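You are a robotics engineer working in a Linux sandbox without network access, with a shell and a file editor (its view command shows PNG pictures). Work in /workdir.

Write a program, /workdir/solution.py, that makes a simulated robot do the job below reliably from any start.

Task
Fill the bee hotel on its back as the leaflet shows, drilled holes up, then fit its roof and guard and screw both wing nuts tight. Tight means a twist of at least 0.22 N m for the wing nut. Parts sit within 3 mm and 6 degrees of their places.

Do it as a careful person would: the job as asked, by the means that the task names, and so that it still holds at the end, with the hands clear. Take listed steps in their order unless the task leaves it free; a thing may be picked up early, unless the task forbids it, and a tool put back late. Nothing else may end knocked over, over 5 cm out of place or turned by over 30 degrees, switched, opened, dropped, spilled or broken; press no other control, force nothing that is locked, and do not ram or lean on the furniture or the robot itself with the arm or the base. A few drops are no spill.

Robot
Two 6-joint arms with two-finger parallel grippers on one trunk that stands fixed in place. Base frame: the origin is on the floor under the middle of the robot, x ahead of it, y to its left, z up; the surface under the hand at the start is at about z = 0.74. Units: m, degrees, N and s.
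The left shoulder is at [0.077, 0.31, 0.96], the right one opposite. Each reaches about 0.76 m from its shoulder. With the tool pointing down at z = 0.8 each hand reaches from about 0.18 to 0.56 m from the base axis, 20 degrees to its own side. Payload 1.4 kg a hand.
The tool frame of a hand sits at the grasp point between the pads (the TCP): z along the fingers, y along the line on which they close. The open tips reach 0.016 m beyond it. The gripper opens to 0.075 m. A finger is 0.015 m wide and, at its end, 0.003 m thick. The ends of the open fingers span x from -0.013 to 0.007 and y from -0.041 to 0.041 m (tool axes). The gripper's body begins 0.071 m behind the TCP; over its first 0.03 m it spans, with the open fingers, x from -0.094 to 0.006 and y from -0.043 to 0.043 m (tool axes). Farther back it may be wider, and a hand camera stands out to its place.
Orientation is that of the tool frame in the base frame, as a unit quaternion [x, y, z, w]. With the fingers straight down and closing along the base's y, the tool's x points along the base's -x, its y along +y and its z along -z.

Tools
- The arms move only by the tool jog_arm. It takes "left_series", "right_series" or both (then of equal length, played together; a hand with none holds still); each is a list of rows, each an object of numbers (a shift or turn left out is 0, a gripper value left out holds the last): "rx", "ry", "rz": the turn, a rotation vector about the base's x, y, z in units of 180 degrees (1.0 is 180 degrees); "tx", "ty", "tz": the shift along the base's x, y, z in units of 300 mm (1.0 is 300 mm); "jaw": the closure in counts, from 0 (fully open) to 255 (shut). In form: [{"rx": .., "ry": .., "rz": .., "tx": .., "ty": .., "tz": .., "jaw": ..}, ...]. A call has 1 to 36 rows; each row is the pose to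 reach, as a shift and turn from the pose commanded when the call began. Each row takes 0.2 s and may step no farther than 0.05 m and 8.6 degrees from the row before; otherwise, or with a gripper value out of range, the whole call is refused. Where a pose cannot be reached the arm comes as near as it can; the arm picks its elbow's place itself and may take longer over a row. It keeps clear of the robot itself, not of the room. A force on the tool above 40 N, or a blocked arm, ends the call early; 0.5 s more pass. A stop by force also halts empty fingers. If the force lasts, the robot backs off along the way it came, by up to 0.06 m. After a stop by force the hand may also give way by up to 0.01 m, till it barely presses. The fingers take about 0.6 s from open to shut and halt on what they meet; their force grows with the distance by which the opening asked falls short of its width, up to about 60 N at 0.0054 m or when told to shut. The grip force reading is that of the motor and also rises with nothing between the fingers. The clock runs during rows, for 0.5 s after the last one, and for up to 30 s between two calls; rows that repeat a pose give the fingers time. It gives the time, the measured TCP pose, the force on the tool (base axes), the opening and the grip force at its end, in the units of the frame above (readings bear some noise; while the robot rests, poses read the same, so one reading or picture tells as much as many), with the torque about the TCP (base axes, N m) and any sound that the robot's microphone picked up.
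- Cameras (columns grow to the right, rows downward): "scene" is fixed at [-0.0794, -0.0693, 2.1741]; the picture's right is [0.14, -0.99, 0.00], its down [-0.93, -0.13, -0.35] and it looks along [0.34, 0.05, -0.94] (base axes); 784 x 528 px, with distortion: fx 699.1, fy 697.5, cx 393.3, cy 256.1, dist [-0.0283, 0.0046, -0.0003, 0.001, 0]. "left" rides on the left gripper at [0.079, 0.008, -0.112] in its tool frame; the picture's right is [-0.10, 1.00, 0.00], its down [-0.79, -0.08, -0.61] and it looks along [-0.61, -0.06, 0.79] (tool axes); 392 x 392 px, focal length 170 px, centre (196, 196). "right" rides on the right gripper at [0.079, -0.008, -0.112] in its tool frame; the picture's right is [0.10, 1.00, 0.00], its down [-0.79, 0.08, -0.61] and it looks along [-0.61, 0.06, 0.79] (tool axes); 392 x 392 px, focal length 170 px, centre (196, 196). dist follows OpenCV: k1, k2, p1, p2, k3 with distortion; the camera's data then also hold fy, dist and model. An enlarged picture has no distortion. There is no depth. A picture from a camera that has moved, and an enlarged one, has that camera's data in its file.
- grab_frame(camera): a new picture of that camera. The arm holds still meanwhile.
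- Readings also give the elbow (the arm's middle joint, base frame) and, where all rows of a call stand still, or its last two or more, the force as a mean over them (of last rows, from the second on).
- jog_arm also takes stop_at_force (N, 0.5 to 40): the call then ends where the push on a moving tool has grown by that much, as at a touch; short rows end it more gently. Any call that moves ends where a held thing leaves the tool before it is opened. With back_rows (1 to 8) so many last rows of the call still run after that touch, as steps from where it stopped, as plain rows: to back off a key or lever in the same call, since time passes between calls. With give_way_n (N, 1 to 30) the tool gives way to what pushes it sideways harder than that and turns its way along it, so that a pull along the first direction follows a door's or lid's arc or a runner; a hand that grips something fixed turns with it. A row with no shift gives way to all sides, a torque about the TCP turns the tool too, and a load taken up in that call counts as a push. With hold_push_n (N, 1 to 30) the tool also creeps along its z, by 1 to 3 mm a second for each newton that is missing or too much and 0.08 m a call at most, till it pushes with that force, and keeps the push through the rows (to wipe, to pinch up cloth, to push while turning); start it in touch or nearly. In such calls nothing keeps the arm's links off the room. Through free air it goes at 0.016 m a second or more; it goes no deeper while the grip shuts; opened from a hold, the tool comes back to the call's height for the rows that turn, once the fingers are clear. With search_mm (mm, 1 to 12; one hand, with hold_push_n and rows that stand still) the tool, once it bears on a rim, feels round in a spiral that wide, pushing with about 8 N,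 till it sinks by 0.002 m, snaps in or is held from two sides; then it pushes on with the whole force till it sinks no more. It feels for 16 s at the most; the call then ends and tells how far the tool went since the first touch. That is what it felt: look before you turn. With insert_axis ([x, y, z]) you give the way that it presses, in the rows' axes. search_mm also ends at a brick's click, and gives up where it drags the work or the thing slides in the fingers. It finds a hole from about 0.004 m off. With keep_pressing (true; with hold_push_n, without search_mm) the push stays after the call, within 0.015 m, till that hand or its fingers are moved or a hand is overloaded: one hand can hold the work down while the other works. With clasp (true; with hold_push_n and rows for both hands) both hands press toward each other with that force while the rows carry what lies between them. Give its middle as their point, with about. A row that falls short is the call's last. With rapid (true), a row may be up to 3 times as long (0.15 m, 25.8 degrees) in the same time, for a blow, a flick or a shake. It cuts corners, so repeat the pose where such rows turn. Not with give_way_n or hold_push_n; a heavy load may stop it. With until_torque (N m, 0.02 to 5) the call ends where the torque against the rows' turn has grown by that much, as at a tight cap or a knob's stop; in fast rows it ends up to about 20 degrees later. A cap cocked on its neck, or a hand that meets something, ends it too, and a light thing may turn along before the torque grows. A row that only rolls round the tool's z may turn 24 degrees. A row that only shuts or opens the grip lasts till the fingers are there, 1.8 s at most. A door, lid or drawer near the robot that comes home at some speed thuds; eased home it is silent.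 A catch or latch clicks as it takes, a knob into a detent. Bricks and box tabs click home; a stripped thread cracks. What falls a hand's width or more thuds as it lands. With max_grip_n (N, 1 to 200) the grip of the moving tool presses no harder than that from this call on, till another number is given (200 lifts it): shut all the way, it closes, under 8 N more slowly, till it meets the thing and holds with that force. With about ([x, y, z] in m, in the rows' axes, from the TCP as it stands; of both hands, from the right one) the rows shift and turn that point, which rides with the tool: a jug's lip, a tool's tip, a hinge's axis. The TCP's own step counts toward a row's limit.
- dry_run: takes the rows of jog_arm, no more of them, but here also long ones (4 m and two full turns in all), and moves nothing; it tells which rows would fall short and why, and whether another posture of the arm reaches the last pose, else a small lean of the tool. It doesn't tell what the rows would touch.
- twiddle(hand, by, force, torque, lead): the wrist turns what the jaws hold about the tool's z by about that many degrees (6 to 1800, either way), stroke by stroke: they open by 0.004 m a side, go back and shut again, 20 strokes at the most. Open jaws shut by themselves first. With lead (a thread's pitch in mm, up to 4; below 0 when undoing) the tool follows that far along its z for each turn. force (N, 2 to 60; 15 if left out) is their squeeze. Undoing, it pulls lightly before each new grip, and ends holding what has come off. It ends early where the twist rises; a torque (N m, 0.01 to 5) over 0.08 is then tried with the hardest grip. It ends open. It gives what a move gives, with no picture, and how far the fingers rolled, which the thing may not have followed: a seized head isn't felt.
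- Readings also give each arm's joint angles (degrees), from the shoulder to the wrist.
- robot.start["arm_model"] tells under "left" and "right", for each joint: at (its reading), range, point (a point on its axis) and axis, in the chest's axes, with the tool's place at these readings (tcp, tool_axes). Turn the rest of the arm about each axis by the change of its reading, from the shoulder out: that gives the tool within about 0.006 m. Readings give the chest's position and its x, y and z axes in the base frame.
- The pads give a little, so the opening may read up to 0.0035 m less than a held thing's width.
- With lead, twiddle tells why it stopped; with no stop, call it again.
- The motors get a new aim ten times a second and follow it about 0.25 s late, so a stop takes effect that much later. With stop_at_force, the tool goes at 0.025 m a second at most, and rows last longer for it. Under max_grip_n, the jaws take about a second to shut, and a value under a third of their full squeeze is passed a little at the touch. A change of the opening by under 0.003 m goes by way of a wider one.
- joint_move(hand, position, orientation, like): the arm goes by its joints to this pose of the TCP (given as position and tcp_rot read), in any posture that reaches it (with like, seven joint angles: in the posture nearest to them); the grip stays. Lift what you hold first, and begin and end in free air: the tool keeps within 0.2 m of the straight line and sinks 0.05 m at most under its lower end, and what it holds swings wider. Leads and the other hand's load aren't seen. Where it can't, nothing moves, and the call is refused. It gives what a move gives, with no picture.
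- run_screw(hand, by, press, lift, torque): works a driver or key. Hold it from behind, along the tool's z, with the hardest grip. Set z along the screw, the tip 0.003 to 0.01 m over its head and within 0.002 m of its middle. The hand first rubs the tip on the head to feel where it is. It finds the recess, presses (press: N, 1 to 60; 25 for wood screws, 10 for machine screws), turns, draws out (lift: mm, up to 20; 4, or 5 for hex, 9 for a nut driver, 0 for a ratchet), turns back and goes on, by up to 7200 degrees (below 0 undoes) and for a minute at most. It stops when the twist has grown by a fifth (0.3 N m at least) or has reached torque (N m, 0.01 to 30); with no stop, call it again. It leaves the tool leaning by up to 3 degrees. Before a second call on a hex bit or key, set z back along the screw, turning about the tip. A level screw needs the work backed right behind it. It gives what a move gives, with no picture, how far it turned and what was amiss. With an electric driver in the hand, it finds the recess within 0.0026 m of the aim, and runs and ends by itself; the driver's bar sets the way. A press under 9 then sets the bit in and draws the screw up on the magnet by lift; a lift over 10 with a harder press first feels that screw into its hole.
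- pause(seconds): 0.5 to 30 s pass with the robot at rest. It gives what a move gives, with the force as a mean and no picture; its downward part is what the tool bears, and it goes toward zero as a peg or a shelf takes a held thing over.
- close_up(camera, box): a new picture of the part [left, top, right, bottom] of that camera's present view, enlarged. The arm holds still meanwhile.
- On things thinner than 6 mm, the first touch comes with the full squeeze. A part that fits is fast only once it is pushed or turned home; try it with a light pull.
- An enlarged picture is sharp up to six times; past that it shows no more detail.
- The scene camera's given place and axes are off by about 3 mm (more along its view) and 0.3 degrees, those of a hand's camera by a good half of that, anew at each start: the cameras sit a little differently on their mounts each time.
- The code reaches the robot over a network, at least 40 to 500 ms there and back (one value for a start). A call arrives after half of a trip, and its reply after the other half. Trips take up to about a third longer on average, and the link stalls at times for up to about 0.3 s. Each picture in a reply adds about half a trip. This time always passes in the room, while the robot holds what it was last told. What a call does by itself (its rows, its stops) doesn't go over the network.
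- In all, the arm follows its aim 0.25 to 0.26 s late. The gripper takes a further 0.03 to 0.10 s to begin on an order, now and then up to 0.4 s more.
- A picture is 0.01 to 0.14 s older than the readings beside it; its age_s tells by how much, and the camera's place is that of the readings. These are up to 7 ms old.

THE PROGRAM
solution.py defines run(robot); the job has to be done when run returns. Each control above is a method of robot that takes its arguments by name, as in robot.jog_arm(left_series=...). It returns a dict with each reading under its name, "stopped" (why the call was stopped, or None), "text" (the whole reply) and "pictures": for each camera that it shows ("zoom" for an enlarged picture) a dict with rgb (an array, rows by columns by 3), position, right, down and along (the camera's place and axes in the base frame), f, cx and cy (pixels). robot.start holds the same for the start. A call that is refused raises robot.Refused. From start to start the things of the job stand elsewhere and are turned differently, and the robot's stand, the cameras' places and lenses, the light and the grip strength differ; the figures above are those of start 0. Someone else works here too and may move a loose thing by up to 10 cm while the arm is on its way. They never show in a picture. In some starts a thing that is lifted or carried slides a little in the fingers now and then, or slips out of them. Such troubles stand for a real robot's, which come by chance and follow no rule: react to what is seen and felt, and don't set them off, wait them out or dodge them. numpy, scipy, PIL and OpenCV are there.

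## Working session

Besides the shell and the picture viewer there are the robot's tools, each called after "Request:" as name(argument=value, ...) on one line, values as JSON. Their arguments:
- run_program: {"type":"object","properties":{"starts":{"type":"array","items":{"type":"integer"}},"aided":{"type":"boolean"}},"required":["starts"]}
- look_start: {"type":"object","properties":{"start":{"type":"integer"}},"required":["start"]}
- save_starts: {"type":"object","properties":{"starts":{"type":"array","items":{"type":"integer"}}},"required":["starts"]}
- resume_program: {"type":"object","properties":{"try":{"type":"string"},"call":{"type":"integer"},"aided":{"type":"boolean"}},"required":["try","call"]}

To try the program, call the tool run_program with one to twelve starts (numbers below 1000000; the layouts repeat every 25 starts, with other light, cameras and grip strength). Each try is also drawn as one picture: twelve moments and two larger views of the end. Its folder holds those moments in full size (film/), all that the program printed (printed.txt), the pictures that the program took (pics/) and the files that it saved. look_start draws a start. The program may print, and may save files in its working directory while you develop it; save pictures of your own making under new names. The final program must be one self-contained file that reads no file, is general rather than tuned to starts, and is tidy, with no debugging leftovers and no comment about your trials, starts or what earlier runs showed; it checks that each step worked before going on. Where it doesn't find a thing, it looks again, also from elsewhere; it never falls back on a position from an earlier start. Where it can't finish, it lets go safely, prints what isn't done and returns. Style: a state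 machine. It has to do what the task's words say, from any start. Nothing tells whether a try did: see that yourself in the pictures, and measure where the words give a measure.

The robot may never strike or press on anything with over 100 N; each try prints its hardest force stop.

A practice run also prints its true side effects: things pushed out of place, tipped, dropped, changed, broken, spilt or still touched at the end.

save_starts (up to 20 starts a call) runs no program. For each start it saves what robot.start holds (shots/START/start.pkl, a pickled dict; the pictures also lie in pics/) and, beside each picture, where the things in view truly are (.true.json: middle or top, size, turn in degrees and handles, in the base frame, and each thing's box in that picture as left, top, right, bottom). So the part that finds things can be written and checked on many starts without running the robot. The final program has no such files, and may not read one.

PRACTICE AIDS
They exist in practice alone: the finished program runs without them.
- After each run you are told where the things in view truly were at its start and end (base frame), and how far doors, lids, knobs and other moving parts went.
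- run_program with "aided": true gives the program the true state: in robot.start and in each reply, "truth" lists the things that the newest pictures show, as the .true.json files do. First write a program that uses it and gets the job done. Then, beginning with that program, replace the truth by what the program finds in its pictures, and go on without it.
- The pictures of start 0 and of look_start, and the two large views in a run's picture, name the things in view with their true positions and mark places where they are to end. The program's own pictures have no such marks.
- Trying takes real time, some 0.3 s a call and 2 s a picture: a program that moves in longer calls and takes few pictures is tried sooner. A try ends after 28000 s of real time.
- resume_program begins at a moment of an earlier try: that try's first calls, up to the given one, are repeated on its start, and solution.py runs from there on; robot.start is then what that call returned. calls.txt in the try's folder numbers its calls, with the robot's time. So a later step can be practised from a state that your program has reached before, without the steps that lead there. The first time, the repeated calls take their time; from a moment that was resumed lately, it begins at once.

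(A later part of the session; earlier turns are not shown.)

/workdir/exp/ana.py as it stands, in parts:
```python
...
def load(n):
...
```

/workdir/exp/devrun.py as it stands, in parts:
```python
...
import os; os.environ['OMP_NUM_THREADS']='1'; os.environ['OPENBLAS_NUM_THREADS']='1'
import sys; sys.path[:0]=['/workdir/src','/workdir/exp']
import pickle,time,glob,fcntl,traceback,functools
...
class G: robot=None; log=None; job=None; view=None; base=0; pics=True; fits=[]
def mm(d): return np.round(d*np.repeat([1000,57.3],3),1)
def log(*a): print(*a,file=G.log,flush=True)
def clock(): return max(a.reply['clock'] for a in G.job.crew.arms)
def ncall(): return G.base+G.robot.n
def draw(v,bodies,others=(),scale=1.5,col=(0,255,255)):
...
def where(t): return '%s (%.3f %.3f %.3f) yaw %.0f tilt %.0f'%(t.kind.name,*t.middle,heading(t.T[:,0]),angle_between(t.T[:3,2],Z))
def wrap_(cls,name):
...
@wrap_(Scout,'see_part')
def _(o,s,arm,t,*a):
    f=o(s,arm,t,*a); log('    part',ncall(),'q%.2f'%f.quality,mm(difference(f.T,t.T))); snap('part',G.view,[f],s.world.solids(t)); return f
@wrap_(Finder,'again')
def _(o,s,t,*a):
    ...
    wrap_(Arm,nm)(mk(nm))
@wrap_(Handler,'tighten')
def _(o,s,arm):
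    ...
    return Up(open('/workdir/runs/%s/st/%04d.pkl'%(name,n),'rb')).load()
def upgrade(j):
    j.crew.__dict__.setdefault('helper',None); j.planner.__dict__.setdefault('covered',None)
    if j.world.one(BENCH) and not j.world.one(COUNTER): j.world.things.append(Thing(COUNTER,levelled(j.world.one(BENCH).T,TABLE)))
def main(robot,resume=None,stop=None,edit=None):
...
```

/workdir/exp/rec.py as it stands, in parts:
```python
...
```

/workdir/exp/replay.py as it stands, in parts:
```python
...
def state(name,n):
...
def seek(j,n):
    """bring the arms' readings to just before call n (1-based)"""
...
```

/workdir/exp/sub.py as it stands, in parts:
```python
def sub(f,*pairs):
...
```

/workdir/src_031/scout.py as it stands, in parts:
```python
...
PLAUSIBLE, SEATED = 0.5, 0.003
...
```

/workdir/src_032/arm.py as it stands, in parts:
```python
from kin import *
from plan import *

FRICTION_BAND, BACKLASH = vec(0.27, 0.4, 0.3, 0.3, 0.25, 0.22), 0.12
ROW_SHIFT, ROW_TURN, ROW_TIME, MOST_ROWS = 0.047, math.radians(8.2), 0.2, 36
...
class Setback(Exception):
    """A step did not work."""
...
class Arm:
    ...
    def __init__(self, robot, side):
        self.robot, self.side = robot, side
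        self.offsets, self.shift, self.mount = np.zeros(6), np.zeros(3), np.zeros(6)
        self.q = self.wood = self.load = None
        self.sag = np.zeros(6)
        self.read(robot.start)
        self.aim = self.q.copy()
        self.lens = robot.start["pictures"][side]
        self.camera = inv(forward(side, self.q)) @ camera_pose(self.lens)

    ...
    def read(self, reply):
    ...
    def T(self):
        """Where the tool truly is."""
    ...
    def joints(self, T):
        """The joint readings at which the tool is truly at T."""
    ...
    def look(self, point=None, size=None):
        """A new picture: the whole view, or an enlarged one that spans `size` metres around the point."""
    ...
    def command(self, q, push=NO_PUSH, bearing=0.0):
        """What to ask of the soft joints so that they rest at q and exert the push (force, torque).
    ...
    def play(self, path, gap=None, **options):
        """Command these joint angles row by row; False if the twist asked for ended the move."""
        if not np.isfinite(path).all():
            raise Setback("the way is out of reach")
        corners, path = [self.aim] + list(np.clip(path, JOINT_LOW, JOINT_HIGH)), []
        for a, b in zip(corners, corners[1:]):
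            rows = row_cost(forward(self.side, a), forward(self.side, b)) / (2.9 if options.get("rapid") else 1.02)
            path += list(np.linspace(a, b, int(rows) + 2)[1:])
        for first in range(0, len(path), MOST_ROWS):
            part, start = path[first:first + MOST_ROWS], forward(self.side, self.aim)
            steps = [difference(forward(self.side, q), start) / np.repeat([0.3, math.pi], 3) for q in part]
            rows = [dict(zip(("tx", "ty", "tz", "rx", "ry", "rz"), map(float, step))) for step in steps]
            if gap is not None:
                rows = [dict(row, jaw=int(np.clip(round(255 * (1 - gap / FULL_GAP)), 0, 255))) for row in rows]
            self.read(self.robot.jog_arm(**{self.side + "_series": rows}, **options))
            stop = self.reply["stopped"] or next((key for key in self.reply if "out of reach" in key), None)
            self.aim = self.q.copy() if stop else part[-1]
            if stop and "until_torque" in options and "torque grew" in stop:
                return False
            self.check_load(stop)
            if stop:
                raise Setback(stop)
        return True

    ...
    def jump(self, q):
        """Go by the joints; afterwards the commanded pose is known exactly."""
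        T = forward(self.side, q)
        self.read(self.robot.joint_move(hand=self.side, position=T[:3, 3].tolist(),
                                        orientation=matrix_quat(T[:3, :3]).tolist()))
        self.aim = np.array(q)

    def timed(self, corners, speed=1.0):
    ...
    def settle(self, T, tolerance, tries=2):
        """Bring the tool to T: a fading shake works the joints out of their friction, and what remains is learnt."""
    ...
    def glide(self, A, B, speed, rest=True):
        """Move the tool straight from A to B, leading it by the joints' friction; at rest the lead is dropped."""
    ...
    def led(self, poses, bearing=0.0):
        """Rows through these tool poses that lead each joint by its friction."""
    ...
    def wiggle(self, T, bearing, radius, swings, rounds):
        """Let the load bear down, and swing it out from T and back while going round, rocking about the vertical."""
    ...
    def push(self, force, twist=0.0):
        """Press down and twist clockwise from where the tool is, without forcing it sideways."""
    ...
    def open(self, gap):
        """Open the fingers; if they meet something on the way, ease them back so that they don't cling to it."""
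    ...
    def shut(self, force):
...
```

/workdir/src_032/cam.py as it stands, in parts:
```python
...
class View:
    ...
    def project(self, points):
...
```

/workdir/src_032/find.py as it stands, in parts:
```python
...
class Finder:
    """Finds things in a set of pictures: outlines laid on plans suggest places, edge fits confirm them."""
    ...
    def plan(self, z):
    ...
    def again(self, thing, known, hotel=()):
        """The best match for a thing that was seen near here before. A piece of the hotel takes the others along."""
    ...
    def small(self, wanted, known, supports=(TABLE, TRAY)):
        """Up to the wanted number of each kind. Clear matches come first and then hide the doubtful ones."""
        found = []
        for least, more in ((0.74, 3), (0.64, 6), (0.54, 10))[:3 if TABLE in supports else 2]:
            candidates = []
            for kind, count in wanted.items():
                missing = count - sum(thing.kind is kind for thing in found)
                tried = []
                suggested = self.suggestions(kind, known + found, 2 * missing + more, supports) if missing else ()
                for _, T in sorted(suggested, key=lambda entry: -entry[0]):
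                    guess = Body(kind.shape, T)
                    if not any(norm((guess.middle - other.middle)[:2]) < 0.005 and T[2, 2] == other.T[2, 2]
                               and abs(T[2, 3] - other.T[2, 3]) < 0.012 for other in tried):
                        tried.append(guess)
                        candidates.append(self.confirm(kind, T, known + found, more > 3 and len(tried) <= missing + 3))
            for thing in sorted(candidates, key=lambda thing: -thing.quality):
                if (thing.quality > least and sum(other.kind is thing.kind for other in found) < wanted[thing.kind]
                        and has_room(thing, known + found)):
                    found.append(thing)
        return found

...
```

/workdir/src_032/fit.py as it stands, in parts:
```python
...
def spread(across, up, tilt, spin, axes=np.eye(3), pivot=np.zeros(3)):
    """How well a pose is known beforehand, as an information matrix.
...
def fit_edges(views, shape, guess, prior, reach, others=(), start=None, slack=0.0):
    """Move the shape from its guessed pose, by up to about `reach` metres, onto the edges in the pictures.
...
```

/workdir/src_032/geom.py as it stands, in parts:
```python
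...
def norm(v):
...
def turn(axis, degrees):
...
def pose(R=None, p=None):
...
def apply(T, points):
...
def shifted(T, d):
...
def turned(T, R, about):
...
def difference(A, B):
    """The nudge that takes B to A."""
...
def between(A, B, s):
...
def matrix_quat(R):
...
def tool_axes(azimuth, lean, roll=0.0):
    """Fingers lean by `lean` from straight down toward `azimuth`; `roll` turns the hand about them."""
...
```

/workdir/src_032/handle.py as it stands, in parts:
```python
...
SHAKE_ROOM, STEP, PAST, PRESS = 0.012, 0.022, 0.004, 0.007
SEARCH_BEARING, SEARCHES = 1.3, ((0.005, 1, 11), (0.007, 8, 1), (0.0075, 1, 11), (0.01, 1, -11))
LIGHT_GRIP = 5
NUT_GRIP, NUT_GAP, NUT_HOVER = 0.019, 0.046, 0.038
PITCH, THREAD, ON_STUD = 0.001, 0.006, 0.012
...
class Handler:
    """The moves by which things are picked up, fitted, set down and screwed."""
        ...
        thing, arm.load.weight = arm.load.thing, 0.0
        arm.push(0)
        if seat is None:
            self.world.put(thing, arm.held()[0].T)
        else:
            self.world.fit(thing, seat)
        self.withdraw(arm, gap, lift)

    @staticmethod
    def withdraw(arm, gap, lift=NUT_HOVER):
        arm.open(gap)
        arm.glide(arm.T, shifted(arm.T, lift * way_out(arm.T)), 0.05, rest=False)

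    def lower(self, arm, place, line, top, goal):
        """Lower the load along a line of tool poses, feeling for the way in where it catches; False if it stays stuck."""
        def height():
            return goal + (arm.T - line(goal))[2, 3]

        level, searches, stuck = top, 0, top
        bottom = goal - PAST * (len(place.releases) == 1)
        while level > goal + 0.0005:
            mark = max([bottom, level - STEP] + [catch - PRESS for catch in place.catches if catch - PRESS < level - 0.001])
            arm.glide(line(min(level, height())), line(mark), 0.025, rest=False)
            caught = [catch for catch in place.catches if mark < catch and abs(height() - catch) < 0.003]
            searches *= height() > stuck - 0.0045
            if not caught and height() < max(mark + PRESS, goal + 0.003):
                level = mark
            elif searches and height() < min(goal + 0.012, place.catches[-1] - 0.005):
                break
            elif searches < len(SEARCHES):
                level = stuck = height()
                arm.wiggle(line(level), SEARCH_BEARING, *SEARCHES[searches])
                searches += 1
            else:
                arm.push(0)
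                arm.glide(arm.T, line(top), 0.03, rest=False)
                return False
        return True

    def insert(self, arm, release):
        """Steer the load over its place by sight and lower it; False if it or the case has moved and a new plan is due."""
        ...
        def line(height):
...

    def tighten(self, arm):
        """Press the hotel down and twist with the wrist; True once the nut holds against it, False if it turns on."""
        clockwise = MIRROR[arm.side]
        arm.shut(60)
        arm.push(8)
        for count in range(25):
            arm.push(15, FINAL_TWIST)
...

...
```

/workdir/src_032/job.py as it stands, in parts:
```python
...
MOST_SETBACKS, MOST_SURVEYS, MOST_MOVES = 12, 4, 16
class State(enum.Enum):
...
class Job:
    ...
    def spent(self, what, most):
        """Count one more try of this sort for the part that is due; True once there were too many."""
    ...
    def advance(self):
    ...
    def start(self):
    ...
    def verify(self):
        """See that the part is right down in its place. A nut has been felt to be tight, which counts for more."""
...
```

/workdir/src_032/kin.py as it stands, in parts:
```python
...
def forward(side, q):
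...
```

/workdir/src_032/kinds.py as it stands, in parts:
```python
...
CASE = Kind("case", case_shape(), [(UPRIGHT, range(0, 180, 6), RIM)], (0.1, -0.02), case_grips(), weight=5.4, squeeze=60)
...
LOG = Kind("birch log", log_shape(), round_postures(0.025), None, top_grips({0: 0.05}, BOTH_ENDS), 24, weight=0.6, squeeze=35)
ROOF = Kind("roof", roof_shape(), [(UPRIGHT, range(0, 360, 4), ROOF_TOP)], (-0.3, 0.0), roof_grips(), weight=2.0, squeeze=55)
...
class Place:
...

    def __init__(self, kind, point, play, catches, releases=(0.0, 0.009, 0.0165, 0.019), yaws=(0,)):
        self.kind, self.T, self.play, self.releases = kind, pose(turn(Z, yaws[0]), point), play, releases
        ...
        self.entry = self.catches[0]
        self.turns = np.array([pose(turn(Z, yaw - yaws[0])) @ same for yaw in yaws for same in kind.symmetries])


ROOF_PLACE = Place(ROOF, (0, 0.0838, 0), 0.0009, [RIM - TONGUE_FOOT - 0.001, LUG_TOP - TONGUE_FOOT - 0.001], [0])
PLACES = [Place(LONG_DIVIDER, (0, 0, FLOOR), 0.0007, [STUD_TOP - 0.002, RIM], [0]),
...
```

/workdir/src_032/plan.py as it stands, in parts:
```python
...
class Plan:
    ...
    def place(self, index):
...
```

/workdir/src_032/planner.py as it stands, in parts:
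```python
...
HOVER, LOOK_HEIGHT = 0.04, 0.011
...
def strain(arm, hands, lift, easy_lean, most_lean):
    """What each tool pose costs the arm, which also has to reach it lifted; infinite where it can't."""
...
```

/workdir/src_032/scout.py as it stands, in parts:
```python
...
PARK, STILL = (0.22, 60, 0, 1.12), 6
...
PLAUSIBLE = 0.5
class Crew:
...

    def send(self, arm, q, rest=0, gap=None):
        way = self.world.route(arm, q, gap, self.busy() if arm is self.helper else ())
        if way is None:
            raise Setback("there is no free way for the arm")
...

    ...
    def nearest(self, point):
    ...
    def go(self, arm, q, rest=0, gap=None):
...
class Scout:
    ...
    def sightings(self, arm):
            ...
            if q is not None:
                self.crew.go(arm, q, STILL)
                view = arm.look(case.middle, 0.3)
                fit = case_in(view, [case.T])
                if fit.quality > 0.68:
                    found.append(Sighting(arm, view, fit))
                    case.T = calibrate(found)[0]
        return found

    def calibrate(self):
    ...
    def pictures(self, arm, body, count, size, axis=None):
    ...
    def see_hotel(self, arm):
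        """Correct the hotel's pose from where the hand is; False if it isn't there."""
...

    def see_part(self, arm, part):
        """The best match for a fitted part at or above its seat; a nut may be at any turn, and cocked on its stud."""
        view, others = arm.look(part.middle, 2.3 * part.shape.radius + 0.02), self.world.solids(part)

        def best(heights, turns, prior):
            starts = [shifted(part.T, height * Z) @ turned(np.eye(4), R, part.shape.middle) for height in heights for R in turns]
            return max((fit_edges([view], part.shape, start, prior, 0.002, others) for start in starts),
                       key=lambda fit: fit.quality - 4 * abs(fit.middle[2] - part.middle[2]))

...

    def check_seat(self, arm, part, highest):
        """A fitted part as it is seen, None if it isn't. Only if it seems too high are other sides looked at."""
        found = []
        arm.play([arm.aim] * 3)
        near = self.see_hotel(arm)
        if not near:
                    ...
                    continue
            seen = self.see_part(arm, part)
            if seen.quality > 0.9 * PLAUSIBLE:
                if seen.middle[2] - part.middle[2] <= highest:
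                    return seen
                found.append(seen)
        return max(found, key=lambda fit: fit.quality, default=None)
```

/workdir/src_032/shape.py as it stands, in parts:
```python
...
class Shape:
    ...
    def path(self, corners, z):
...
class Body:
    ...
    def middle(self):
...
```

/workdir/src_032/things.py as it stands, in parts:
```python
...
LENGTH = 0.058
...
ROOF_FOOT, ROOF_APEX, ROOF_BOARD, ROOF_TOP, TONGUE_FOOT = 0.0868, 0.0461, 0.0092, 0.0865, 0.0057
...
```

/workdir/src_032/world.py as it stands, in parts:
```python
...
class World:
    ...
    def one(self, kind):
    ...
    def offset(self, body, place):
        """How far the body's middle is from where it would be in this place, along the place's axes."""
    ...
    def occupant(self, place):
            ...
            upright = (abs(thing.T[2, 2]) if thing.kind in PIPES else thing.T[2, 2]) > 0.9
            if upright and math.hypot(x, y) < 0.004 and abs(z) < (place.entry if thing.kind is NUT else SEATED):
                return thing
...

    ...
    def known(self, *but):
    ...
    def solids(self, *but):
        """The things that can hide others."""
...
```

```bash
cd /workdir; cat > /tmp/e1.py <<'E'
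import sys; sys.path[:0]=['/workdir/exp']
from sub import sub
sub('src/arm.py',
'''        self.sag = np.zeros(6)
        self.read(robot.start)''','''        self.sag, self.stops, self.synced = np.zeros(6), 0, 0
        self.read(robot.start)''',
'''            self.aim = self.q.copy() if stop else part[-1]
''','''            self.aim = self.q.copy() if stop else part[-1]
            self.stops += bool(stop)
''',
'''        T = forward(self.side, q)
        self.read(self.robot.joint_move(hand=self.side, position=T[:3, 3].tolist(),
                                        orientation=matrix_quat(T[:3, :3]).tolist()))
        self.aim = np.array(q)
''','''        T, like = forward(self.side, q), np.insert(q, 2, 0).tolist()
        self.read(self.robot.joint_move(hand=self.side, position=T[:3, 3].tolist(),
                                        orientation=matrix_quat(T[:3, :3]).tolist(), like=like))
        self.aim = np.array(q)

    def sync(self, stops):
        """A stop of either arm leaves the commanded pose in doubt, so after new ones it is set afresh."""
        if stops > self.synced:
            with contextlib.suppress(self.robot.Refused):
                self.jump(self.command(self.q))
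                self.synced = stops
''',
'from plan import *\n','from plan import *\nimport contextlib\n')
sub('src/scout.py',
'''    def send(self, arm, q, rest=0, gap=None):
''','''    def send(self, arm, q, rest=0, gap=None):
        arm.sync(sum(each.stops for each in self.arms))
''')
sub('src/handle.py',
'''            caught = [catch for catch in place.catches if mark < catch and abs(height() - catch) < 0.003]
''','''            if any(mark < catch and 0.002 < catch - height() < 0.0065 for catch in place.catches):
                arm.glide(line(mark), line(mark - PAST), 0.025, rest=False)
                mark -= PAST
            caught = any(mark < catch and -0.003 < catch - height() < 0.005 for catch in place.catches)
''',
'''                arm.wiggle(line(level), SEARCH_BEARING, *SEARCHES[searches])
''','''                if place.kind is ROOF and level < place.catches[-1] + 0.003 and searches < 2:
                    self.nestle(arm, line(level), (1, -1)[searches])
                else:
                    arm.wiggle(line(level), SEARCH_BEARING, *SEARCHES[searches])
''',
'''    def lower(self, arm, place, line, top, goal):
''','''    @staticmethod
    def nestle(arm, T, side):
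        """Tip the roof so that one corner of its tongue leads, and slide that corner into its groove."""
        roof = T @ arm.load.T
        tipped = turned(T, turn(roof[:3, 1], 4 * side), apply(roof, TONGUE_FOOT * Z))
        back, down, home, deep = (shifted(tipped, roof[:3, :3] @ vec(side * x, y, z) / 1000) for x, y, z in NESTLE_WAY)
        arm.glide(T, back, 0.015, rest=False)
        legs = ((back, down, 3), (down, home, 16), (home, deep, 8))
        arm.play(arm.led([back] + [between(A, B, (k + 1) / rows) for A, B, rows in legs for k in range(rows)], 1.0))

    def lower(self, arm, place, line, top, goal):
''',
'''LIGHT_GRIP = 5
''','''NESTLE_WAY = ((-4, -1, 3), (-4, -3, 0), (11, -7, -1), (9, -6, -11))
LIGHT_GRIP, LOG_GAP, DIAGONAL = 5, 0.06, 37
''',
'''    def tighten(self, arm):
''','''    def centre(self, log, offset):
        """Pinch the log across the diagonal of its compartment along which it lies off; that draws it to the middle."""
        case, top = self.world.one(CASE), log.seat[:3, 3] + (LENGTH + 0.011) * Z
        way = 90 + math.copysign(DIAGONAL, offset[0] * offset[1])
        grips = np.array([pose(tool_axes(way + back, slant), top) for back in (0, 180) for slant in (-10, 0, 10)])
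        costs = np.array([strain(arm, case.T @ grips, HOVER, 15, 33) for arm in self.crew.arms])
        which, k = np.unravel_index(np.argmin(costs), costs.shape)
        arm, grip, above = self.crew.arms[which], grips[k], shifted(grips[k], 0.025 * Z)
        self.crew.go(arm, arm.joints(case.T @ above), gap=LOG_GAP)
        for _ in range(2):
            arm.settle(case.T @ above, 0.002)
            if not self.scout.see_hotel(arm):
                raise Setback("the case has been moved")
        arm.glide(case.T @ above, case.T @ shifted(grip, -0.002 * Z), 0.015)
        arm.shut(LIGHT_GRIP)
        self.withdraw(arm, LOG_GAP - 0.004)

    def tighten(self, arm):
''')
sub('src/kinds.py',
'''releases=(0.0, 0.009, 0.0165, 0.019), yaws=(0,)):''','''releases=(0.0, 0.009, 0.0165, 0.019), yaws=(0,)):''',
'''        self.turns = np.array([pose(turn(Z, yaw - yaws[0])) @ same for yaw in yaws for same in kind.symmetries])
''','''        self.turns = np.array([pose(turn(Z, yaw - yaws[0])) @ same for yaw in yaws for same in kind.symmetries])
        if kind is LOG:  # It is loose along the case, so the pads have to set it that way.
            self.turns = self.turns[np.abs(self.turns[:, 0, 1]) > 0.85]
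''')
sub('src/world.py',
'''            if upright and math.hypot(x, y) < 0.004 and abs(z)''','''            near = math.hypot(x, y) < (0.01 if thing.kind is LOG else 0.004)
            if upright and near and abs(z)''')
sub('src/scout.py',
'''        def best(heights, turns, prior):
            starts = [shifted(part.T, height * Z) @ turned(np.eye(4), R, part.shape.middle) for height in heights for R in turns]
''','''        def best(heights, turns, prior, asides=(0,)):
            starts = [part.T @ pose(p=aside * self.world.one(CASE).T[:3, 0] @ part.T[:3, :3] + height * part.T[2, :3])
                      @ turned(np.eye(4), R, part.shape.middle) for height in heights for R in turns for aside in asides]
''')
E
sed -n 1,30p exp/sub.py; grep -ho "divider([^)]*)" runs/03[12]*/log.txt | sed 's/.*q//' | sort | uniq -c | tr '\n' ' '
```

```text
def sub(f,*pairs):
    f='/workdir/'+f; s=open(f).read()
    for a,b in zip(pairs[::2],pairs[1::2]):
        assert s.count(a)>=1,(f,a)
        s=s.replace(a,b)
    open(f,'w').write(s)
      1 0.55)       2 0.56)       2 0.58)       4 0.59)       1 0.60)       1 0.61)       1 0.63)       1 0.66)       1 0.68)       1 0.71)       1 0.72)       1 0.74)       1 0.75)       1 0.76)       2 0.77)       1 0.78)       1 0.79)       3 0.81)       3 0.82)       1 0.84)       4 0.85)       3 0.86)       3 0.87)       4 0.88)       3 0.89)       7 0.90)      11 0.91)       1 0.92) 
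```

```bash
cd /workdir; python - <<'E'
s=open('/tmp/e1.py').read()
i=s.index("sub('src/scout.py',\n'''        def best(heights")
s=s[:i]+'''sub('src/scout.py',
"""        def best(heights, turns, prior):
            starts = [shifted(part.T, height * Z) @ turned(np.eye(4), R, part.shape.middle) for height in heights for R in turns]
            return max((fit_edges([view], part.shape, start, prior, 0.002, others) for start in starts),
                       key=lambda fit: fit.quality - 4 * abs(fit.middle[2] - part.middle[2]))

        if part.kind is not NUT:
            return best((0, 0.005, 0.01, 0.015, 0.02, 0.026), [UPRIGHT], spread(0.001, 0.003, 1.5, 1))
""","""        def worth(fit):
            return fit.quality - 4 * abs(fit.middle[2] - part.middle[2])

        def best(steps, turns, prior, way=Z):
            starts = [shifted(part.T, step * way) @ turned(np.eye(4), R, part.shape.middle) for step in steps for R in turns]
            return max((fit_edges([view], part.shape, start, prior, 0.002, others) for start in starts), key=worth)

        if part.kind is not NUT:
            found = [best((0, 0.005, 0.01, 0.015, 0.02, 0.026), [UPRIGHT], spread(0.001, 0.003, 1.5, 1))]
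            if part.kind is LOG:
                along = self.world.one(CASE).T[:3, 0]
                found.append(best(np.linspace(-0.006, 0.006, 5), [UPRIGHT], spread(0.003, 0.0008, 0.3, 1), along))
            return max(found, key=worth)
""")
sub('src/job.py',
"""        if seen.middle[2] - part.middle[2] <= SEATED:
            return self.advance()
""","""        if seen.middle[2] - part.middle[2] <= SEATED:
            offset = self.world.offset(seen, self.places[0])[:2]
            if part.kind is LOG and norm(offset) > CENTRED and not self.spent("centrings", 3):
                self.handler.centre(part, offset)
                return State.VERIFY
            return self.advance()
""","MOST_SETBACKS, MOST_SURVEYS, MOST_MOVES = 12, 4, 16\\n","MOST_SETBACKS, MOST_SURVEYS, MOST_MOVES = 12, 4, 16\\nCENTRED = 0.0027\\n")
'''
open('/tmp/e1.py','w').write(s)
E
python /tmp/e1.py; grep -Eo "^.*divider\([^)]*q0\.(5|6)[0-9]\)" runs/03[12]*/log.txt | sed -E 's/:.*(divider\([^)]*\))$/ \1/'; grep -n "divider" runs/032_start108/log.txt | grep found | grep -Eo "divider\([^)]*\)"
```

```text
runs/031_start20/log.txt divider(0.210 -0.525 t3 q0.58)
runs/031_start20/log.txt divider(0.209 -0.517 t3 q0.56)
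runs/031_start20/log.txt divider(0.506 -0.623 t1 q0.68)
runs/031_start20/log.txt divider(0.613 -0.628 t1 q0.60)
runs/031_start20/log.txt divider(0.517 -0.793 t4 q0.55)
runs/031_start20/log.txt divider(0.452 -0.878 t0 q0.66)
runs/031_start20/log.txt divider(0.502 -0.744 t0 q0.59)
runs/031_start20/log.txt divider(0.428 -0.788 t9 q0.56)
runs/031_start20/log.txt divider(0.565 -0.625 t0 q0.61)
runs/032_start108/log.txt divider(0.313 0.379 t0 q0.59)
runs/032_start108/log.txt divider(0.317 0.190 t0 q0.63)
runs/032_start108/log.txt divider(0.317 0.348 t2 q0.59)
runs/032_start108/log.txt divider(0.360 0.418 t1 q0.58)
divider(0.599 0.392 t0 q0.91)
divider(0.655 0.393 t0 q0.90)
divider(0.600 0.392 t0 q0.91)
divider(0.600 0.392 t0 q0.86)
divider(0.600 0.392 t0 q0.88)
divider(0.313 0.379 t0 q0.59)
divider(0.317 0.190 t0 q0.63)
divider(0.317 0.348 t2 q0.59)
divider(0.360 0.418 t1 q0.58)
```

```bash
cd /workdir/exp; cat > t65.py <<'E'
from replay import *
import re
ims=[]
for path in sorted(glob.glob('/workdir/runs/03[12]_start*/log.txt')):
    L=open(path).read().split('\n'); name=path.split('/')[-2]
    ks=[i for i,l in enumerate(L) if re.match(r'VERIFY \d+ .*#14$',l)]
    if not ks: continue
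    i=ks[-1]; n=int(L[i].split()[1])
    j=state(name,n); G.log=open('/dev/null','w'); arm=j.crew.active; R=G.robot
    k=n+1
    while R.C[k-1-R.base][0]=='jog_arm': k+=1
    seek(j,k); j.scout.see_hotel(arm); part=j.thing
    f=j.scout.see_part(arm,part)
    print(name,'q%.2f'%f.quality,j.world.offset(f,j.places[0])*1000)
    if name[4:] in('start100','start101','start103','start45','start16','start102'): ims.append(cv2.resize(draw(G.view,[f],j.world.solids(part)),(330,330)))
cv2.imwrite('/workdir/v/a.png',np.vstack([np.hstack(ims[:3]),np.hstack(ims[3:6])])[...,::-1])
E
timeout 500 python t65.py 2>&1 | tail -22
```

```text
031_start12 q0.66 [-0.7 -0.1 -0.8]
031_start14 q0.95 [-2.1  0.7  1.2]
031_start16 q0.72 [ 0.  -0.3 -0.8]
031_start17 q0.76 [ 0.4 -0.1 -1.2]
031_start18 q0.97 [-0.2 -1.4  0.7]
031_start19 q0.93 [-0.2  1.1  1.3]
031_start21 q0.96 [-1.2 -0.9  2.1]
031_start22 q0.97 [1.8 1.6 0.9]
031_start23 q0.96 [ 1.2 -0.3  1.4]
032_start100 q0.77 [ 3.3 -1.9  1.4]
032_start101 q0.78 [-0.1 -0.9 -0.1]
032_start102 q0.75 [ 0.3 -1.3  0.7]
032_start103 q0.95 [ 3.4 -0.9  1.1]
032_start105 q0.98 [0.2 1.5 1.1]
032_start107 q0.98 [1.  0.7 1.1]
032_start38 q0.74 [-0.   0.6 -1.4]
032_start42 q0.97 [-0.6 -0.8  1.3]
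032_start45 q0.63 [ 0.5 -1.3 -0.6]
```

View /workdir/v/a.png

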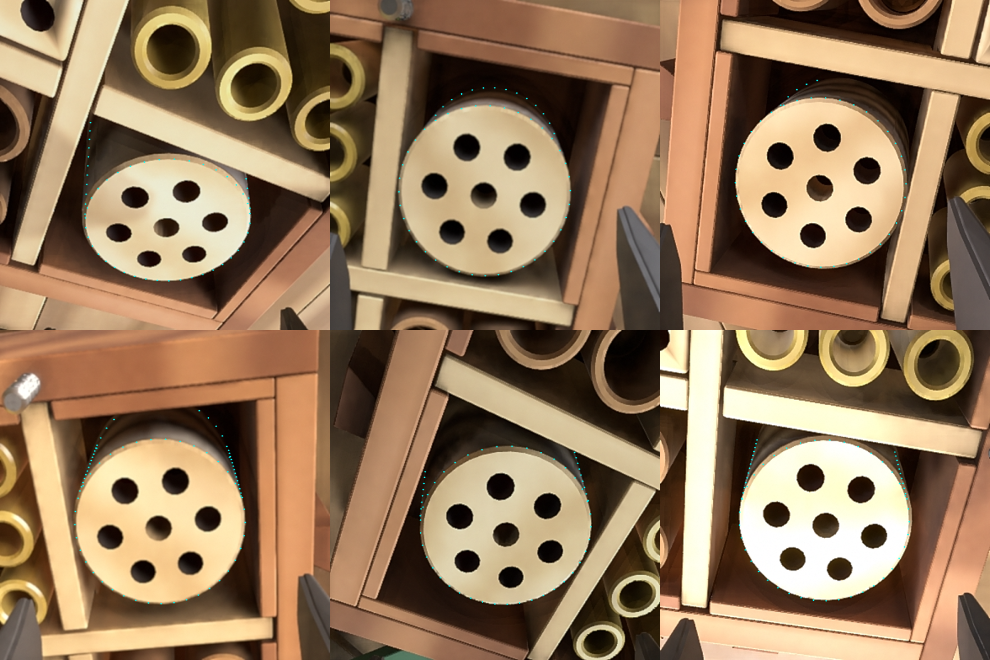

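```bash
cd /workdir/exp; python - <<'E'
from sub import sub
sub('src/scout.py',
'''fit_edges([view], part.shape, start, prior, 0.002, others) for start in starts), key=worth)''',
'''fit_edges([view], part.shape, start, prior, reach, others) for start in starts), key=worth)''',
'''        def worth(fit):
''','''        reach = 0.003 if part.kind is LOG else 0.002

        def worth(fit):
''','''self.world.solids(part)

        reach''','''self.world.solids(part)
        reach''','spread(0.003, 0.0008, 0.3, 1)','spread(0.003, 0.0005, 0.3, 1)')
sub('src/find.py','''                if (thing.quality > least and sum(''','''                if (thing.quality > max(least, 0.68 * (thing.kind in DIVIDERS)) and sum(''')
E
timeout 500 python t65.py 2>&1 | tail -22; python lg.py 032_start104 415 560 full | cut -c1-700;  python lg.py 032_start40 720 860 full | cut -c1-600
```

```text
031_start12 q0.96 [-0.4  1.4  1.8]
031_start14 q0.92 [-1.9  0.6  0.9]
031_start16 q0.92 [ 1.3 -2.1  0.8]
031_start17 q0.92 [-0.5 -1.5  0.8]
031_start18 q0.96 [-0.3 -1.5  0.6]
031_start19 q0.97 [-0.2  1.2  1.6]
031_start21 q0.96 [-1.2 -0.9  2.1]
031_start22 q0.93 [1.7 1.5 0.6]
031_start23 q0.93 [ 1.2 -0.1  1.1]
032_start100 q0.70 [ 3.4 -1.7  0.5]
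032_start101 q0.92 [-0.1 -1.6  1.3]
032_start102 q0.75 [ 0.3 -1.3  0.7]
032_start103 q0.94 [ 3.2 -1.   0.8]
032_start105 q0.98 [0.2 1.4 1.3]
032_start107 q0.96 [1.  0.8 0.8]
032_start38 q0.97 [-1.5 -1.7  0.6]
032_start42 q0.96 [-0.6 -0.8  1.4]
032_start45 q0.66 [ 0.5 -1.5 -0.4]

VERIFY 425 t861 |hotel 427 q0.89 [0.1 0.1 -0.2 0.1 0.1 0.1] |part 428 q0.17 [0.4 0.3 9.6 0.6 -0.2 0 ] |hotel 430 q0.81 [0.2 1.1 -1.4 -0.1 -0.1 0 ] |part 431 q0.21 [-0.3 -1.1 14.3 -0.9 0.4 0 ] |hotel 433 q0.83 [1.7 -1.5 1 -0.2 -0.3 0.6] |part 434 q0.33 [0.1 0.1 15.7 0.3 0.2 0 ]
SEARCH 434 t872 |found missing {'nesting tube': 1} 1s |found missing {'nesting tube': 1} 1s |found missing {'nesting tube': 1} 1s |found missing {'nesting tube': 1} 1s |found missing {'nesting tube': 1} 1s
SURVEY 461 t940 |again 550 q0.84 66 [-0.9 1.5 -0.2 0.3 0.1 -0.4] |found tray(0.472 0.343 t0 q0.53), leaflet(0.758 -0.406 t0 q0.61), board(0.458 -0.255 t0 q0.59), guard(0.385 -0.236 t1 q0.91), roof(0.575 -0.365 t1 q0.85), tube(0.712 0.329 t0 q0.97), block(0.373 0.439 t0 q0.94), block(0.327 0.330 t0 q0.93), tube(0.494 0.145 t90 q0.92), tube(0.274 0.163 t90 q0.86), nut(0.444 -0.424 t90 q0.85), log(0.604 0.168 t11 q0.74) missing {'nesting tube': 1, 'wing nut': 1} 36s |found tray(0.472 0.343 t0 q0.53), leaflet(0.758 -0.406 t0 q0.61), board(0.458 -0.255 t0 q0.59), tube(0.336 -0.035 t90 q0.72) missing {'wing nut': 1} 9s |found missing {'wing nut': 1} 3s |found missing {'wing nut': 1} 1s |found miss

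VERIFY 727 t1423 |hotel 729 q0.80 [-1.1 -0.7 0.5 -0.1 0.1 0 ] |part 730 q0.20 [0.2 0 -0.2 0.2 0.8 0 ] |hotel 732 q0.86 [-2.4 1 0.6 0.5 0.7 0.5] |part 733 q0.15 [0.2 0.2 10.6 0 -1 0 ] |hotel 735 q0.85 [2 0.1 -3.1 -0.5 -0.7 -0.1] |part 736 q0.31 [-0.2 0.2 9.1 0.6 0.1 0 ]
SEARCH 736 t1434 |found missing {'nesting tube': 1} 1s |found missing {'nesting tube': 1} 2s |found missing {'nesting tube': 1} 1s |found missing {'nesting tube': 1} 1s
SURVEY 757 t1485 |again 846 q0.76 66 [-2.2 0.5 -0.2 0.5 0.3 0 ] |found tray(0.422 0.189 t0 q0.56), leaflet(0.726 -0.092 t0 q0.81), board(0.423 -0.399 t0 q0.47), guard(0.304 -0.374 t7 q0.84), roof(0.215 -0.402 t1 q0.54), tube(0.404 0.362 t2 q0.94), log(0.374 0.053 t0 q0.87), nut(0.504 -0.329 t0 q0.85), block(0.284 -0.620 t0 q0.79), block(0.545 0.395 t0 q0.76), nut(0.450 -0.578 t115 q0.64), tube(0.699 0.252 t0 q0.56) missing {'nesting tube': 2} 29s |found tray(0.422 0.189 t0 q0.56), leaflet(0.726 -0.092 t0 q0.81), board(0.423 -0.399 t0 q0.47) missing {'nesting tube': 2} 3s |found tube(0.625 0.21
```

```bash
cd /workdir/exp; cat > t66.py <<'E'
from replay import *
ims=[]
for name,n in (('032_start104',434),('032_start40',736)):
    j=state(name,n); finder=j.scout.pictures(j.crew.nearest(j.lost.middle),j.lost,4,2*j.lost.shape.radius+.25)
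    pickle.dump(finder.views,open('/workdir/v/cock_%s.pkl'%name,'wb'))
    row=[]
    for v in finder.views:
        u=v.project(j.lost.middle[None]+[0,0,.03])[0].astype(int); im=cv2.getRectSubPix(v.rgb,(140,140),tuple(map(float,u))); row.append(cv2.resize(im,(245,245),interpolation=cv2.INTER_CUBIC))
    ims.append(np.hstack((row+[row[0]*0]*4)[:4]))
cv2.imwrite('/workdir/v/a.png',np.vstack(ims)[...,::-1])
E
timeout 500 python t66.py 2>&1 | tail
```

```text
  File "/workdir/src/scout.py", line 55, in go
    self.send(arm, q, rest, gap)
    ~~~~~~~~~^^^^^^^^^^^^^^^^^^^
  File "/workdir/src/scout.py", line 32, in send
    arm.sync(sum(each.stops for each in self.arms))
             ~~~^^^^^^^^^^^^^^^^^^^^^^^^^^^^^^^^^^
  File "/workdir/src/scout.py", line 32, in <genexpr>
    arm.sync(sum(each.stops for each in self.arms))
                 ^^^^^^^^^^
AttributeError: 'Arm' object has no attribute 'stops'
```

```bash
cd /workdir/exp; python - <<'E'
from sub import sub
sub('exp/devrun.py','''def upgrade(j):
''','''def upgrade(j):
    for a in j.crew.arms: a.__dict__.setdefault('stops',0); a.__dict__.setdefault('synced',0)
''')
E
timeout 500 python t66.py 2>&1 | tail
```

```text
(no output)
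```

View /workdir/v/a.png

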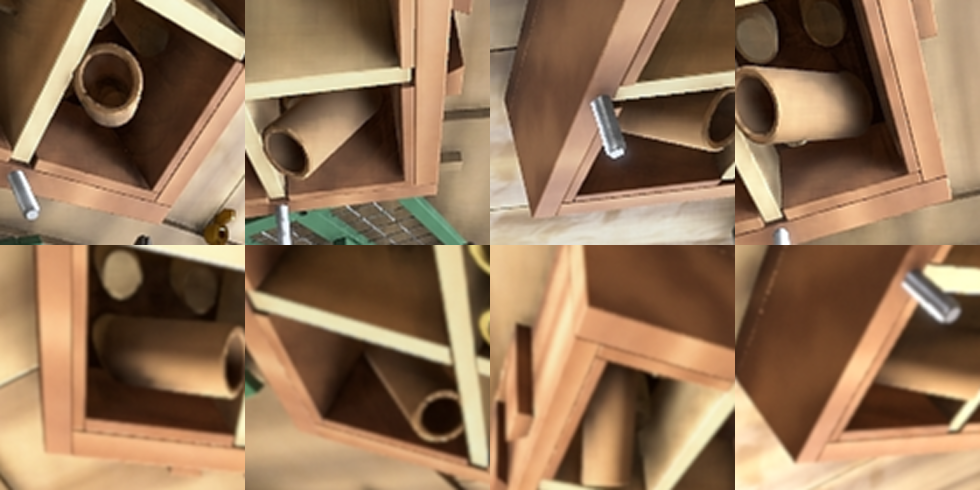

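```bash
cd /workdir/exp; python - <<'E'
from sub import sub
sub('src/scout.py',
'''    def see_part(self, arm, part):
        """The best match for a fitted part at or above its seat; a nut may be at any turn, and cocked on its stud."""
        view, others = arm.look(part.middle, 2.3 * part.shape.radius + 0.02), self.world.solids(part)
        reach = 0.003 if part.kind is LOG else 0.002
''','''    def see_part(self, view, part):
        """The best match for a fitted part at or above its seat; a nut may be at any turn, and cocked on its stud."""
        others, reach = self.world.solids(part), 0.003 if part.kind is LOG else 0.002
''',
'''    def check_seat(self, arm, part, highest):
''','''    def see_hooked(self, views, pipe):
        """The best match for a pipe that has caught on top of its peg and leans away from there."""
        peg, others = vec(*pipe.middle[:2], TABLE + PEG_TOP), self.world.solids(pipe)

        def fitted(start):
            prior = spread(0.005, 0.004, 8, 1, pivot=peg - start[:3, 3])
            rough = fit_edges(views, pipe.shape, start, prior, 0.006, others, slack=VIEW_SLACK)
            return fit_edges(views, pipe.shape, start, prior, 0.003, others, rough.T, VIEW_SLACK)

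        return max((fitted(pose(turn(turn(Z, way) @ X, tilt), peg - 0.002 * Z)) for way in range(0, 360, 20)
                    for tilt in (12, 24, 36)), key=lambda fit: fit.quality)

    def check_seat(self, arm, part, highest):
''',
'''        found = []
        arm.play([arm.aim] * 3)
''','''        found, views = [], []
        arm.play([arm.aim] * 3)
''',
'''            seen = self.see_part(arm, part)
            if seen.quality > 0.9 * PLAUSIBLE:
                if seen.middle[2] - part.middle[2] <= highest:
                    return seen
                found.append(seen)
        return max(found, key=lambda fit: fit.quality, default=None)''',
'''            views.append(arm.look(part.middle, 2.3 * part.shape.radius + 0.02))
            found.append(self.see_part(views[-1], part))
            if found[-1].quality > 0.9 * PLAUSIBLE and found[-1].middle[2] - part.middle[2] <= highest:
                return found[-1]
        if part.kind in PIPES and views:
            found.append(self.see_hooked(views, part))
        return max((fit for fit in found if fit.quality > 0.9 * PLAUSIBLE), key=lambda fit: fit.quality, default=None)''')
sub('exp/devrun.py','''def _(o,s,arm,t,*a):
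    f=o(s,arm,t,*a); log('    part',''','''def _(o,s,v,t,*a):
    f=o(s,v,t,*a); log('    part',''','''@wrap_(Finder,'again')''','''@wrap_(Scout,'see_hooked')
def _(o,s,vs,t):
    f=o(s,vs,t); log('    hooked',ncall(),'q%.2f'%f.quality,mm(difference(f.T,t.T))); G.hooked=(vs,f); return f
@wrap_(Finder,'again')''')
sub('exp/t65.py','j.scout.see_part(arm,part)','j.scout.see_part(arm.look(part.middle,.1),part)')
E
cat > t67.py <<'E'
from replay import *
ims=[]
for name,n in (('032_start104',425),('032_start40',727)):
    j=state(name,n); part=j.thing; t0=time.time(); print(j.verify(),time.time()-t0); vs,f=G.hooked
    ims.append(np.hstack([cv2.resize(draw(v,[f],j.world.solids(part)),(330,330)) for v in vs]))
    print(where(part)); 
    views=pickle.load(open('/workdir/v/cock_%s.pkl'%name,'rb')); fd=Finder(views[:2],part.middle[:2]-.06,part.middle[:2]+.06); g=fd.again(part,j.world.known(part))
    j.state=State.INSPECT; t=j.plan([part]); t=j.plan(None)
cv2.imwrite('/workdir/v/a.png',np.vstack(ims)[...,::-1])
E
timeout 500 python t67.py 2>&1 | tail -40
```

```text
    hotel 427 q0.89 [ 0.1  0.1 -0.2  0.1  0.1  0.1]
    part 428 q0.17 [ 0.4  0.3  9.6  0.6 -0.2 -0. ]
    hotel 430 q0.81 [ 0.2  1.1 -1.4 -0.1 -0.1 -0. ]
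    part 431 q0.21 [-0.3 -1.1 14.3 -0.9  0.4  0. ]
    hotel 433 q0.83 [ 1.7 -1.5  1.  -0.2 -0.3  0.6]
    part 434 q0.33 [ 0.1  0.1 15.7  0.3  0.2 -0. ]
    hooked 434 q0.64 [ -1.    0.2  17.8 -26.6 -29.2  14.9]
The nesting tube does not seem right down.
State.CHOOSE 2.0470244884490967
nesting tube (0.390 -0.026 0.795) yaw 9 tilt 40
    again 434 q0.91 2 [-0.8  1.8 -0.1 -1.3 -2.1 -0.2]
    plan r nesting tube (0.390 -0.026 0.795) yaw 9 tilt 40 r0.43 lean 32 skew 0 gap 35 -> place lean 10 cost 8.8 2.2s
    plan r nesting tube (0.390 -0.026 0.795) yaw 9 tilt 40 r0.43 lean 32 skew 0 gap 35 -> place lean 10 cost 8.8 2.6s
    hotel 729 q0.80 [-1.1 -0.7  0.5 -0.1  0.1 -0. ]
    part 730 q0.20 [ 0.2 -0.  -0.2  0.2  0.8 -0. ]
    hotel 732 q0.86 [-2.4  1.   0.6  0.5  0.7  0.5]
    part 733 q0.15 [ 0.2  0.2 10.6 -0.  -1.  -0. ]
    hotel 735 q0.85 [ 2.   0.1 -3.1 -0.5 -0.7 -0.1]
    part 736 q0.31 [-0.2  0.2  9.1  0.6  0.1  0. ]
    hooked 736 q0.39 [  0.5   1.3  21.5  -7.3  58.2 168.3]
State.SEARCH 2.079010486602783
nesting tube (0.352 -0.166 0.783) yaw -180 tilt 0
    again 736 q0.34 2 [ 3.8 -4.3  0.  -0.   0.  -0.3]
    plan NONE
    plan l nesting tube (0.405 0.360 0.769) yaw -15 tilt 0 r0.35 lean 20 skew 0 gap 46 -> place lean 20 cost 5.7 0.3s
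```

View /workdir/v/a.png

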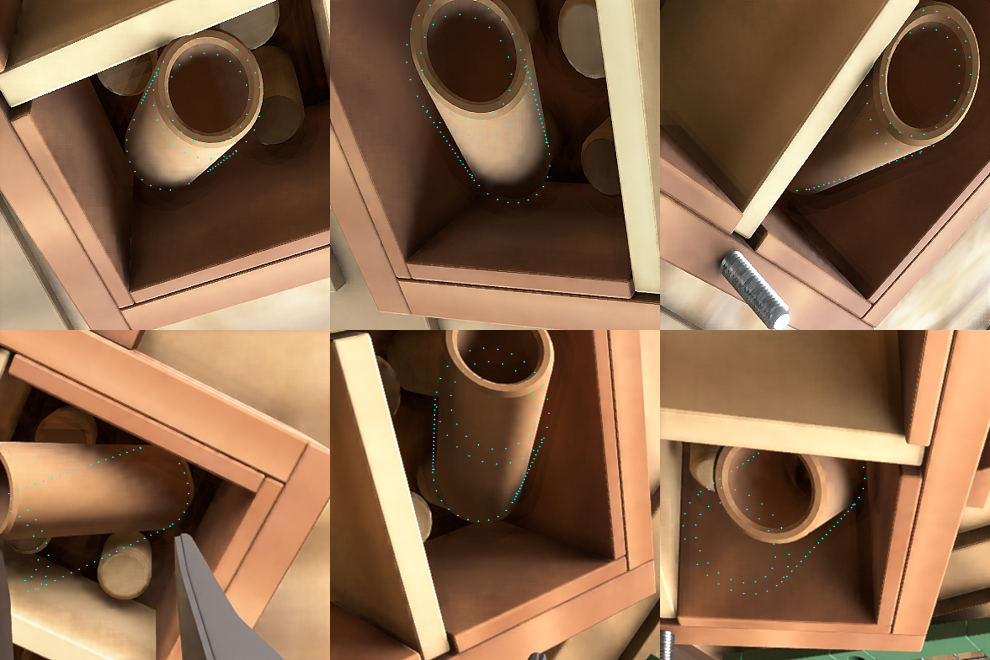

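```bash
cd /workdir/exp; python - <<'E'
from sub import sub
s=open('/workdir/src/scout.py').read()
a=s.index("        def fitted(start):\n            prior = spread(0.005, 0.004, 8, 1"); b=s.index("    def check_seat")
s=s[:a]+'''        def fitted(start, reach):
            prior = spread(0.005, 0.004, 8, 1, pivot=peg - start[:3, 3])
            return fit_edges(views, pipe.shape, start, prior, reach, others, slack=reach / 4)

        rough = [fitted(pose(turn(turn(Z, way) @ X, tilt), peg - depth * Z), 0.007)
                 for tilt, depth in ((12, 0.002), (24, 0.003), (36, 0.005), (48, 0.002)) for way in range(0, 360, 20)]
        rough.sort(key=lambda fit: -fit.quality)
        return max((fitted(fitted(fit.T, 0.007).T, 0.003) for fit in rough[:8]), key=lambda fit: fit.quality)

'''+s[b:]
open('/workdir/src/scout.py','w').write(s)
sub('src/scout.py',
'''                self.crew.go(arm, q, STILL)
                if not self.see_hotel(arm):
                    continue
            views.append(arm.look(part.middle, 2.3 * part.shape.radius + 0.02))
''','''                self.crew.go(arm, q, STILL)
                before = part.T
                if not self.see_hotel(arm):
                    continue
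                for earlier in (*views, *found):
                    earlier.T = part.T @ inv(before) @ earlier.T
            views.append(arm.look(part.middle, 2.3 * part.shape.radius + (0.02 if q is None else 0.04)))
''')
E
grep -n "class View" -A32 ../src/cam.py | cut -c1-150; timeout 500 python t67.py 2>&1 | grep -v "hotel\|part"
```

```text
4:class View:
5-    """A hand camera's picture. T has the columns right, down, along and the eye; `hand` hides part of it."""
6-
7-    def __init__(self, data, T, hand, wood=None):
8-        self.rgb = np.ascontiguousarray(data["rgb"], np.uint8)
9-        self.T = T
10-        self.f = float(data["f"])
11-        self.centre = vec(data["cx"], data["cy"]) - 0.5
12-        self.size = vec(self.rgb.shape[1], self.rgb.shape[0])
13-        self.hand = hand
14-        self.wood = self.table_colour() if wood is None else wood
15-
16-    @property
17-    def eye(self):
18-        return self.T[:3, 3]
19-
20-    @property
21-    @functools.lru_cache(8)
22-    def tone(self):
23-        """The picture on a scale where the table top is a neutral grey, whatever the light and the camera."""
24-        scale = np.sqrt(np.arange(256)[:, None, None] * 0.5 / self.wood + 0.02).astype(np.float32)
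25-        return cv2.GaussianBlur(cv2.LUT(self.rgb, scale), (0, 0), 0.7)
26-
27-    def table_colour(self):
28-        x, y = np.meshgrid(np.arange(0.3, 0.65, 0.005), np.arange(-0.4, 0.4, 0.005))
29-        points = np.stack([x.ravel(), y.ravel(), np.full(x.size, TABLE)], 1)
30-        u, v = self.project(points[self.shows(points)]).astype(int).T
31-        return np.median(self.rgb[v, u], axis=0) + 1.0
32-
33-    @functools.cached_property
34-    def clear(self):
35-        """1 where the hand leaves the picture free."""
36-        u, v = np.meshgrid(*((np.arange(64) + 0.5) * n / 64 - 0.5 for n in self.size))
    hooked 434 q0.91 [  0.2   0.3  19.8 -28.2 -31.3  15.3]
The nesting tube does not seem right down.
State.CHOOSE 1.8668107986450195
nesting tube (0.391 -0.026 0.796) yaw 10 tilt 42
    again 434 q0.90 2 [-1.4  1.6 -0.1  0.   0.  -0.4]
    plan r nesting tube (0.391 -0.026 0.796) yaw 10 tilt 42 r0.43 lean 35 skew 0 gap 35 -> place lean 10 cost 9.8 2.3s
    plan r nesting tube (0.391 -0.026 0.796) yaw 10 tilt 42 r0.43 lean 35 skew 0 gap 35 -> place lean 10 cost 9.8 2.5s
    hooked 736 q0.79 [   0.5    0.3   19.9  -16.5  -69.5 -160.6]
The nesting tube does not seem right down.
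State.CHOOSE 1.9175801277160645
nesting tube (0.357 -0.145 0.793) yaw -0 tilt 48
    again 736 q0.92 2 [-0.3  1.4 -0.1  0.  -0.  -2. ]
    plan l nesting tube (0.357 -0.145 0.793) yaw -0 tilt 48 r0.54 lean 24 skew 0 gap 35 -> place lean 25 cost 14.1 6.8s
    plan l nesting tube (0.405 0.360 0.769) yaw -15 tilt 0 r0.35 lean 0 skew 0 gap 46 -> spot (0.44 0.40) yaw 15 tilt 0 lean 0 cost 9.0 2.0s
```

```bash
cd /workdir; cat > exp/inject.py <<'E'
from devrun import *
done=set()
@wrap_(Job,'choose')
def _(o,s):
    if 'cut' not in done:
        done.add('cut'); s.places=[PLACES[k] for k in (0,1,2,8,14,15)]
    return o(s)
@wrap_(Handler,'lower')
def _(o,s,arm,place,line,top,goal):
    c=s.world.one(CASE); k=place.kind
    def off(x,y): return lambda h: shifted(line(h),c.T[:3,:3]@vec(x,y,0)/1000)
    if k in done: return o(s,arm,place,line,top,goal)
    done.add(k); rng=np.random.default_rng(os.getpid())
    if k in PIPES:
        a=rng.uniform(0,6.28); l=off(4*math.cos(a),4*math.sin(a)); arm.glide(line(top),l(top),.02); arm.glide(l(top),l(.024),.025,rest=False); log('    INJECT hooked'); return True
    if k is LOG: log('    INJECT log'); return o(s,arm,place,off(rng.choice([-4.5,4.5]),0),top,goal)
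    if k is ROOF:
        for x,y in ((2.5,1),(-2.5,1),(0,2.5),(4,0.5),(-4,0.5)):
            l=off(x,y); arm.settle(l(top),.01,1); log('    INJECT roof',x,y)
            if o(s,arm,place,l,top,.04): arm.push(0); arm.glide(arm.T,shifted(arm.T,(line(top)-arm.T)[2,3]*Z),.025)
            arm.settle(line(top),.01,1); s.scout.see_hotel(arm); log('    ',G.hotel)
        arm.settle(line(top),.01,1)
    return o(s,arm,place,line,top,goal)
E
python - <<'E'
import sys; sys.path[:0]=['exp']
from sub import sub
sub('exp/devrun.py',"@wrap_(Handler,'tighten')","""@wrap_(Handler,'centre')
def _(o,s,log_,off): log('    centre',ncall(),off*1000); o(s,log_,off); log('    centred',ncall())
_nestle=Handler.nestle
def nestle(arm,T,side):
    if G.line: G.trace.append('N%+d'%side)
    _nestle(arm,T,side)
    if G.line: G.trace.append('[%.0f]'%((arm.T-G.line[0](0))[2,3]*1000))
Handler.nestle=staticmethod(nestle)
@wrap_(Arm,'jump')
def _(o,s,q): T=s.T; o(s,q); log('    jump',ncall(),s.side,mm(difference(s.T,T)) if s.stops or ncall()>3 else '')
@wrap_(Handler,'tighten')""")
E
cat > solution.py <<'E'
import sys; sys.path[:0]=['/workdir/exp']
from inject import *
def run(robot): main(robot, stop=lambda j:clock()>1500)
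E
cd exp; python -c "import inject"
```

```text
(no output)
```

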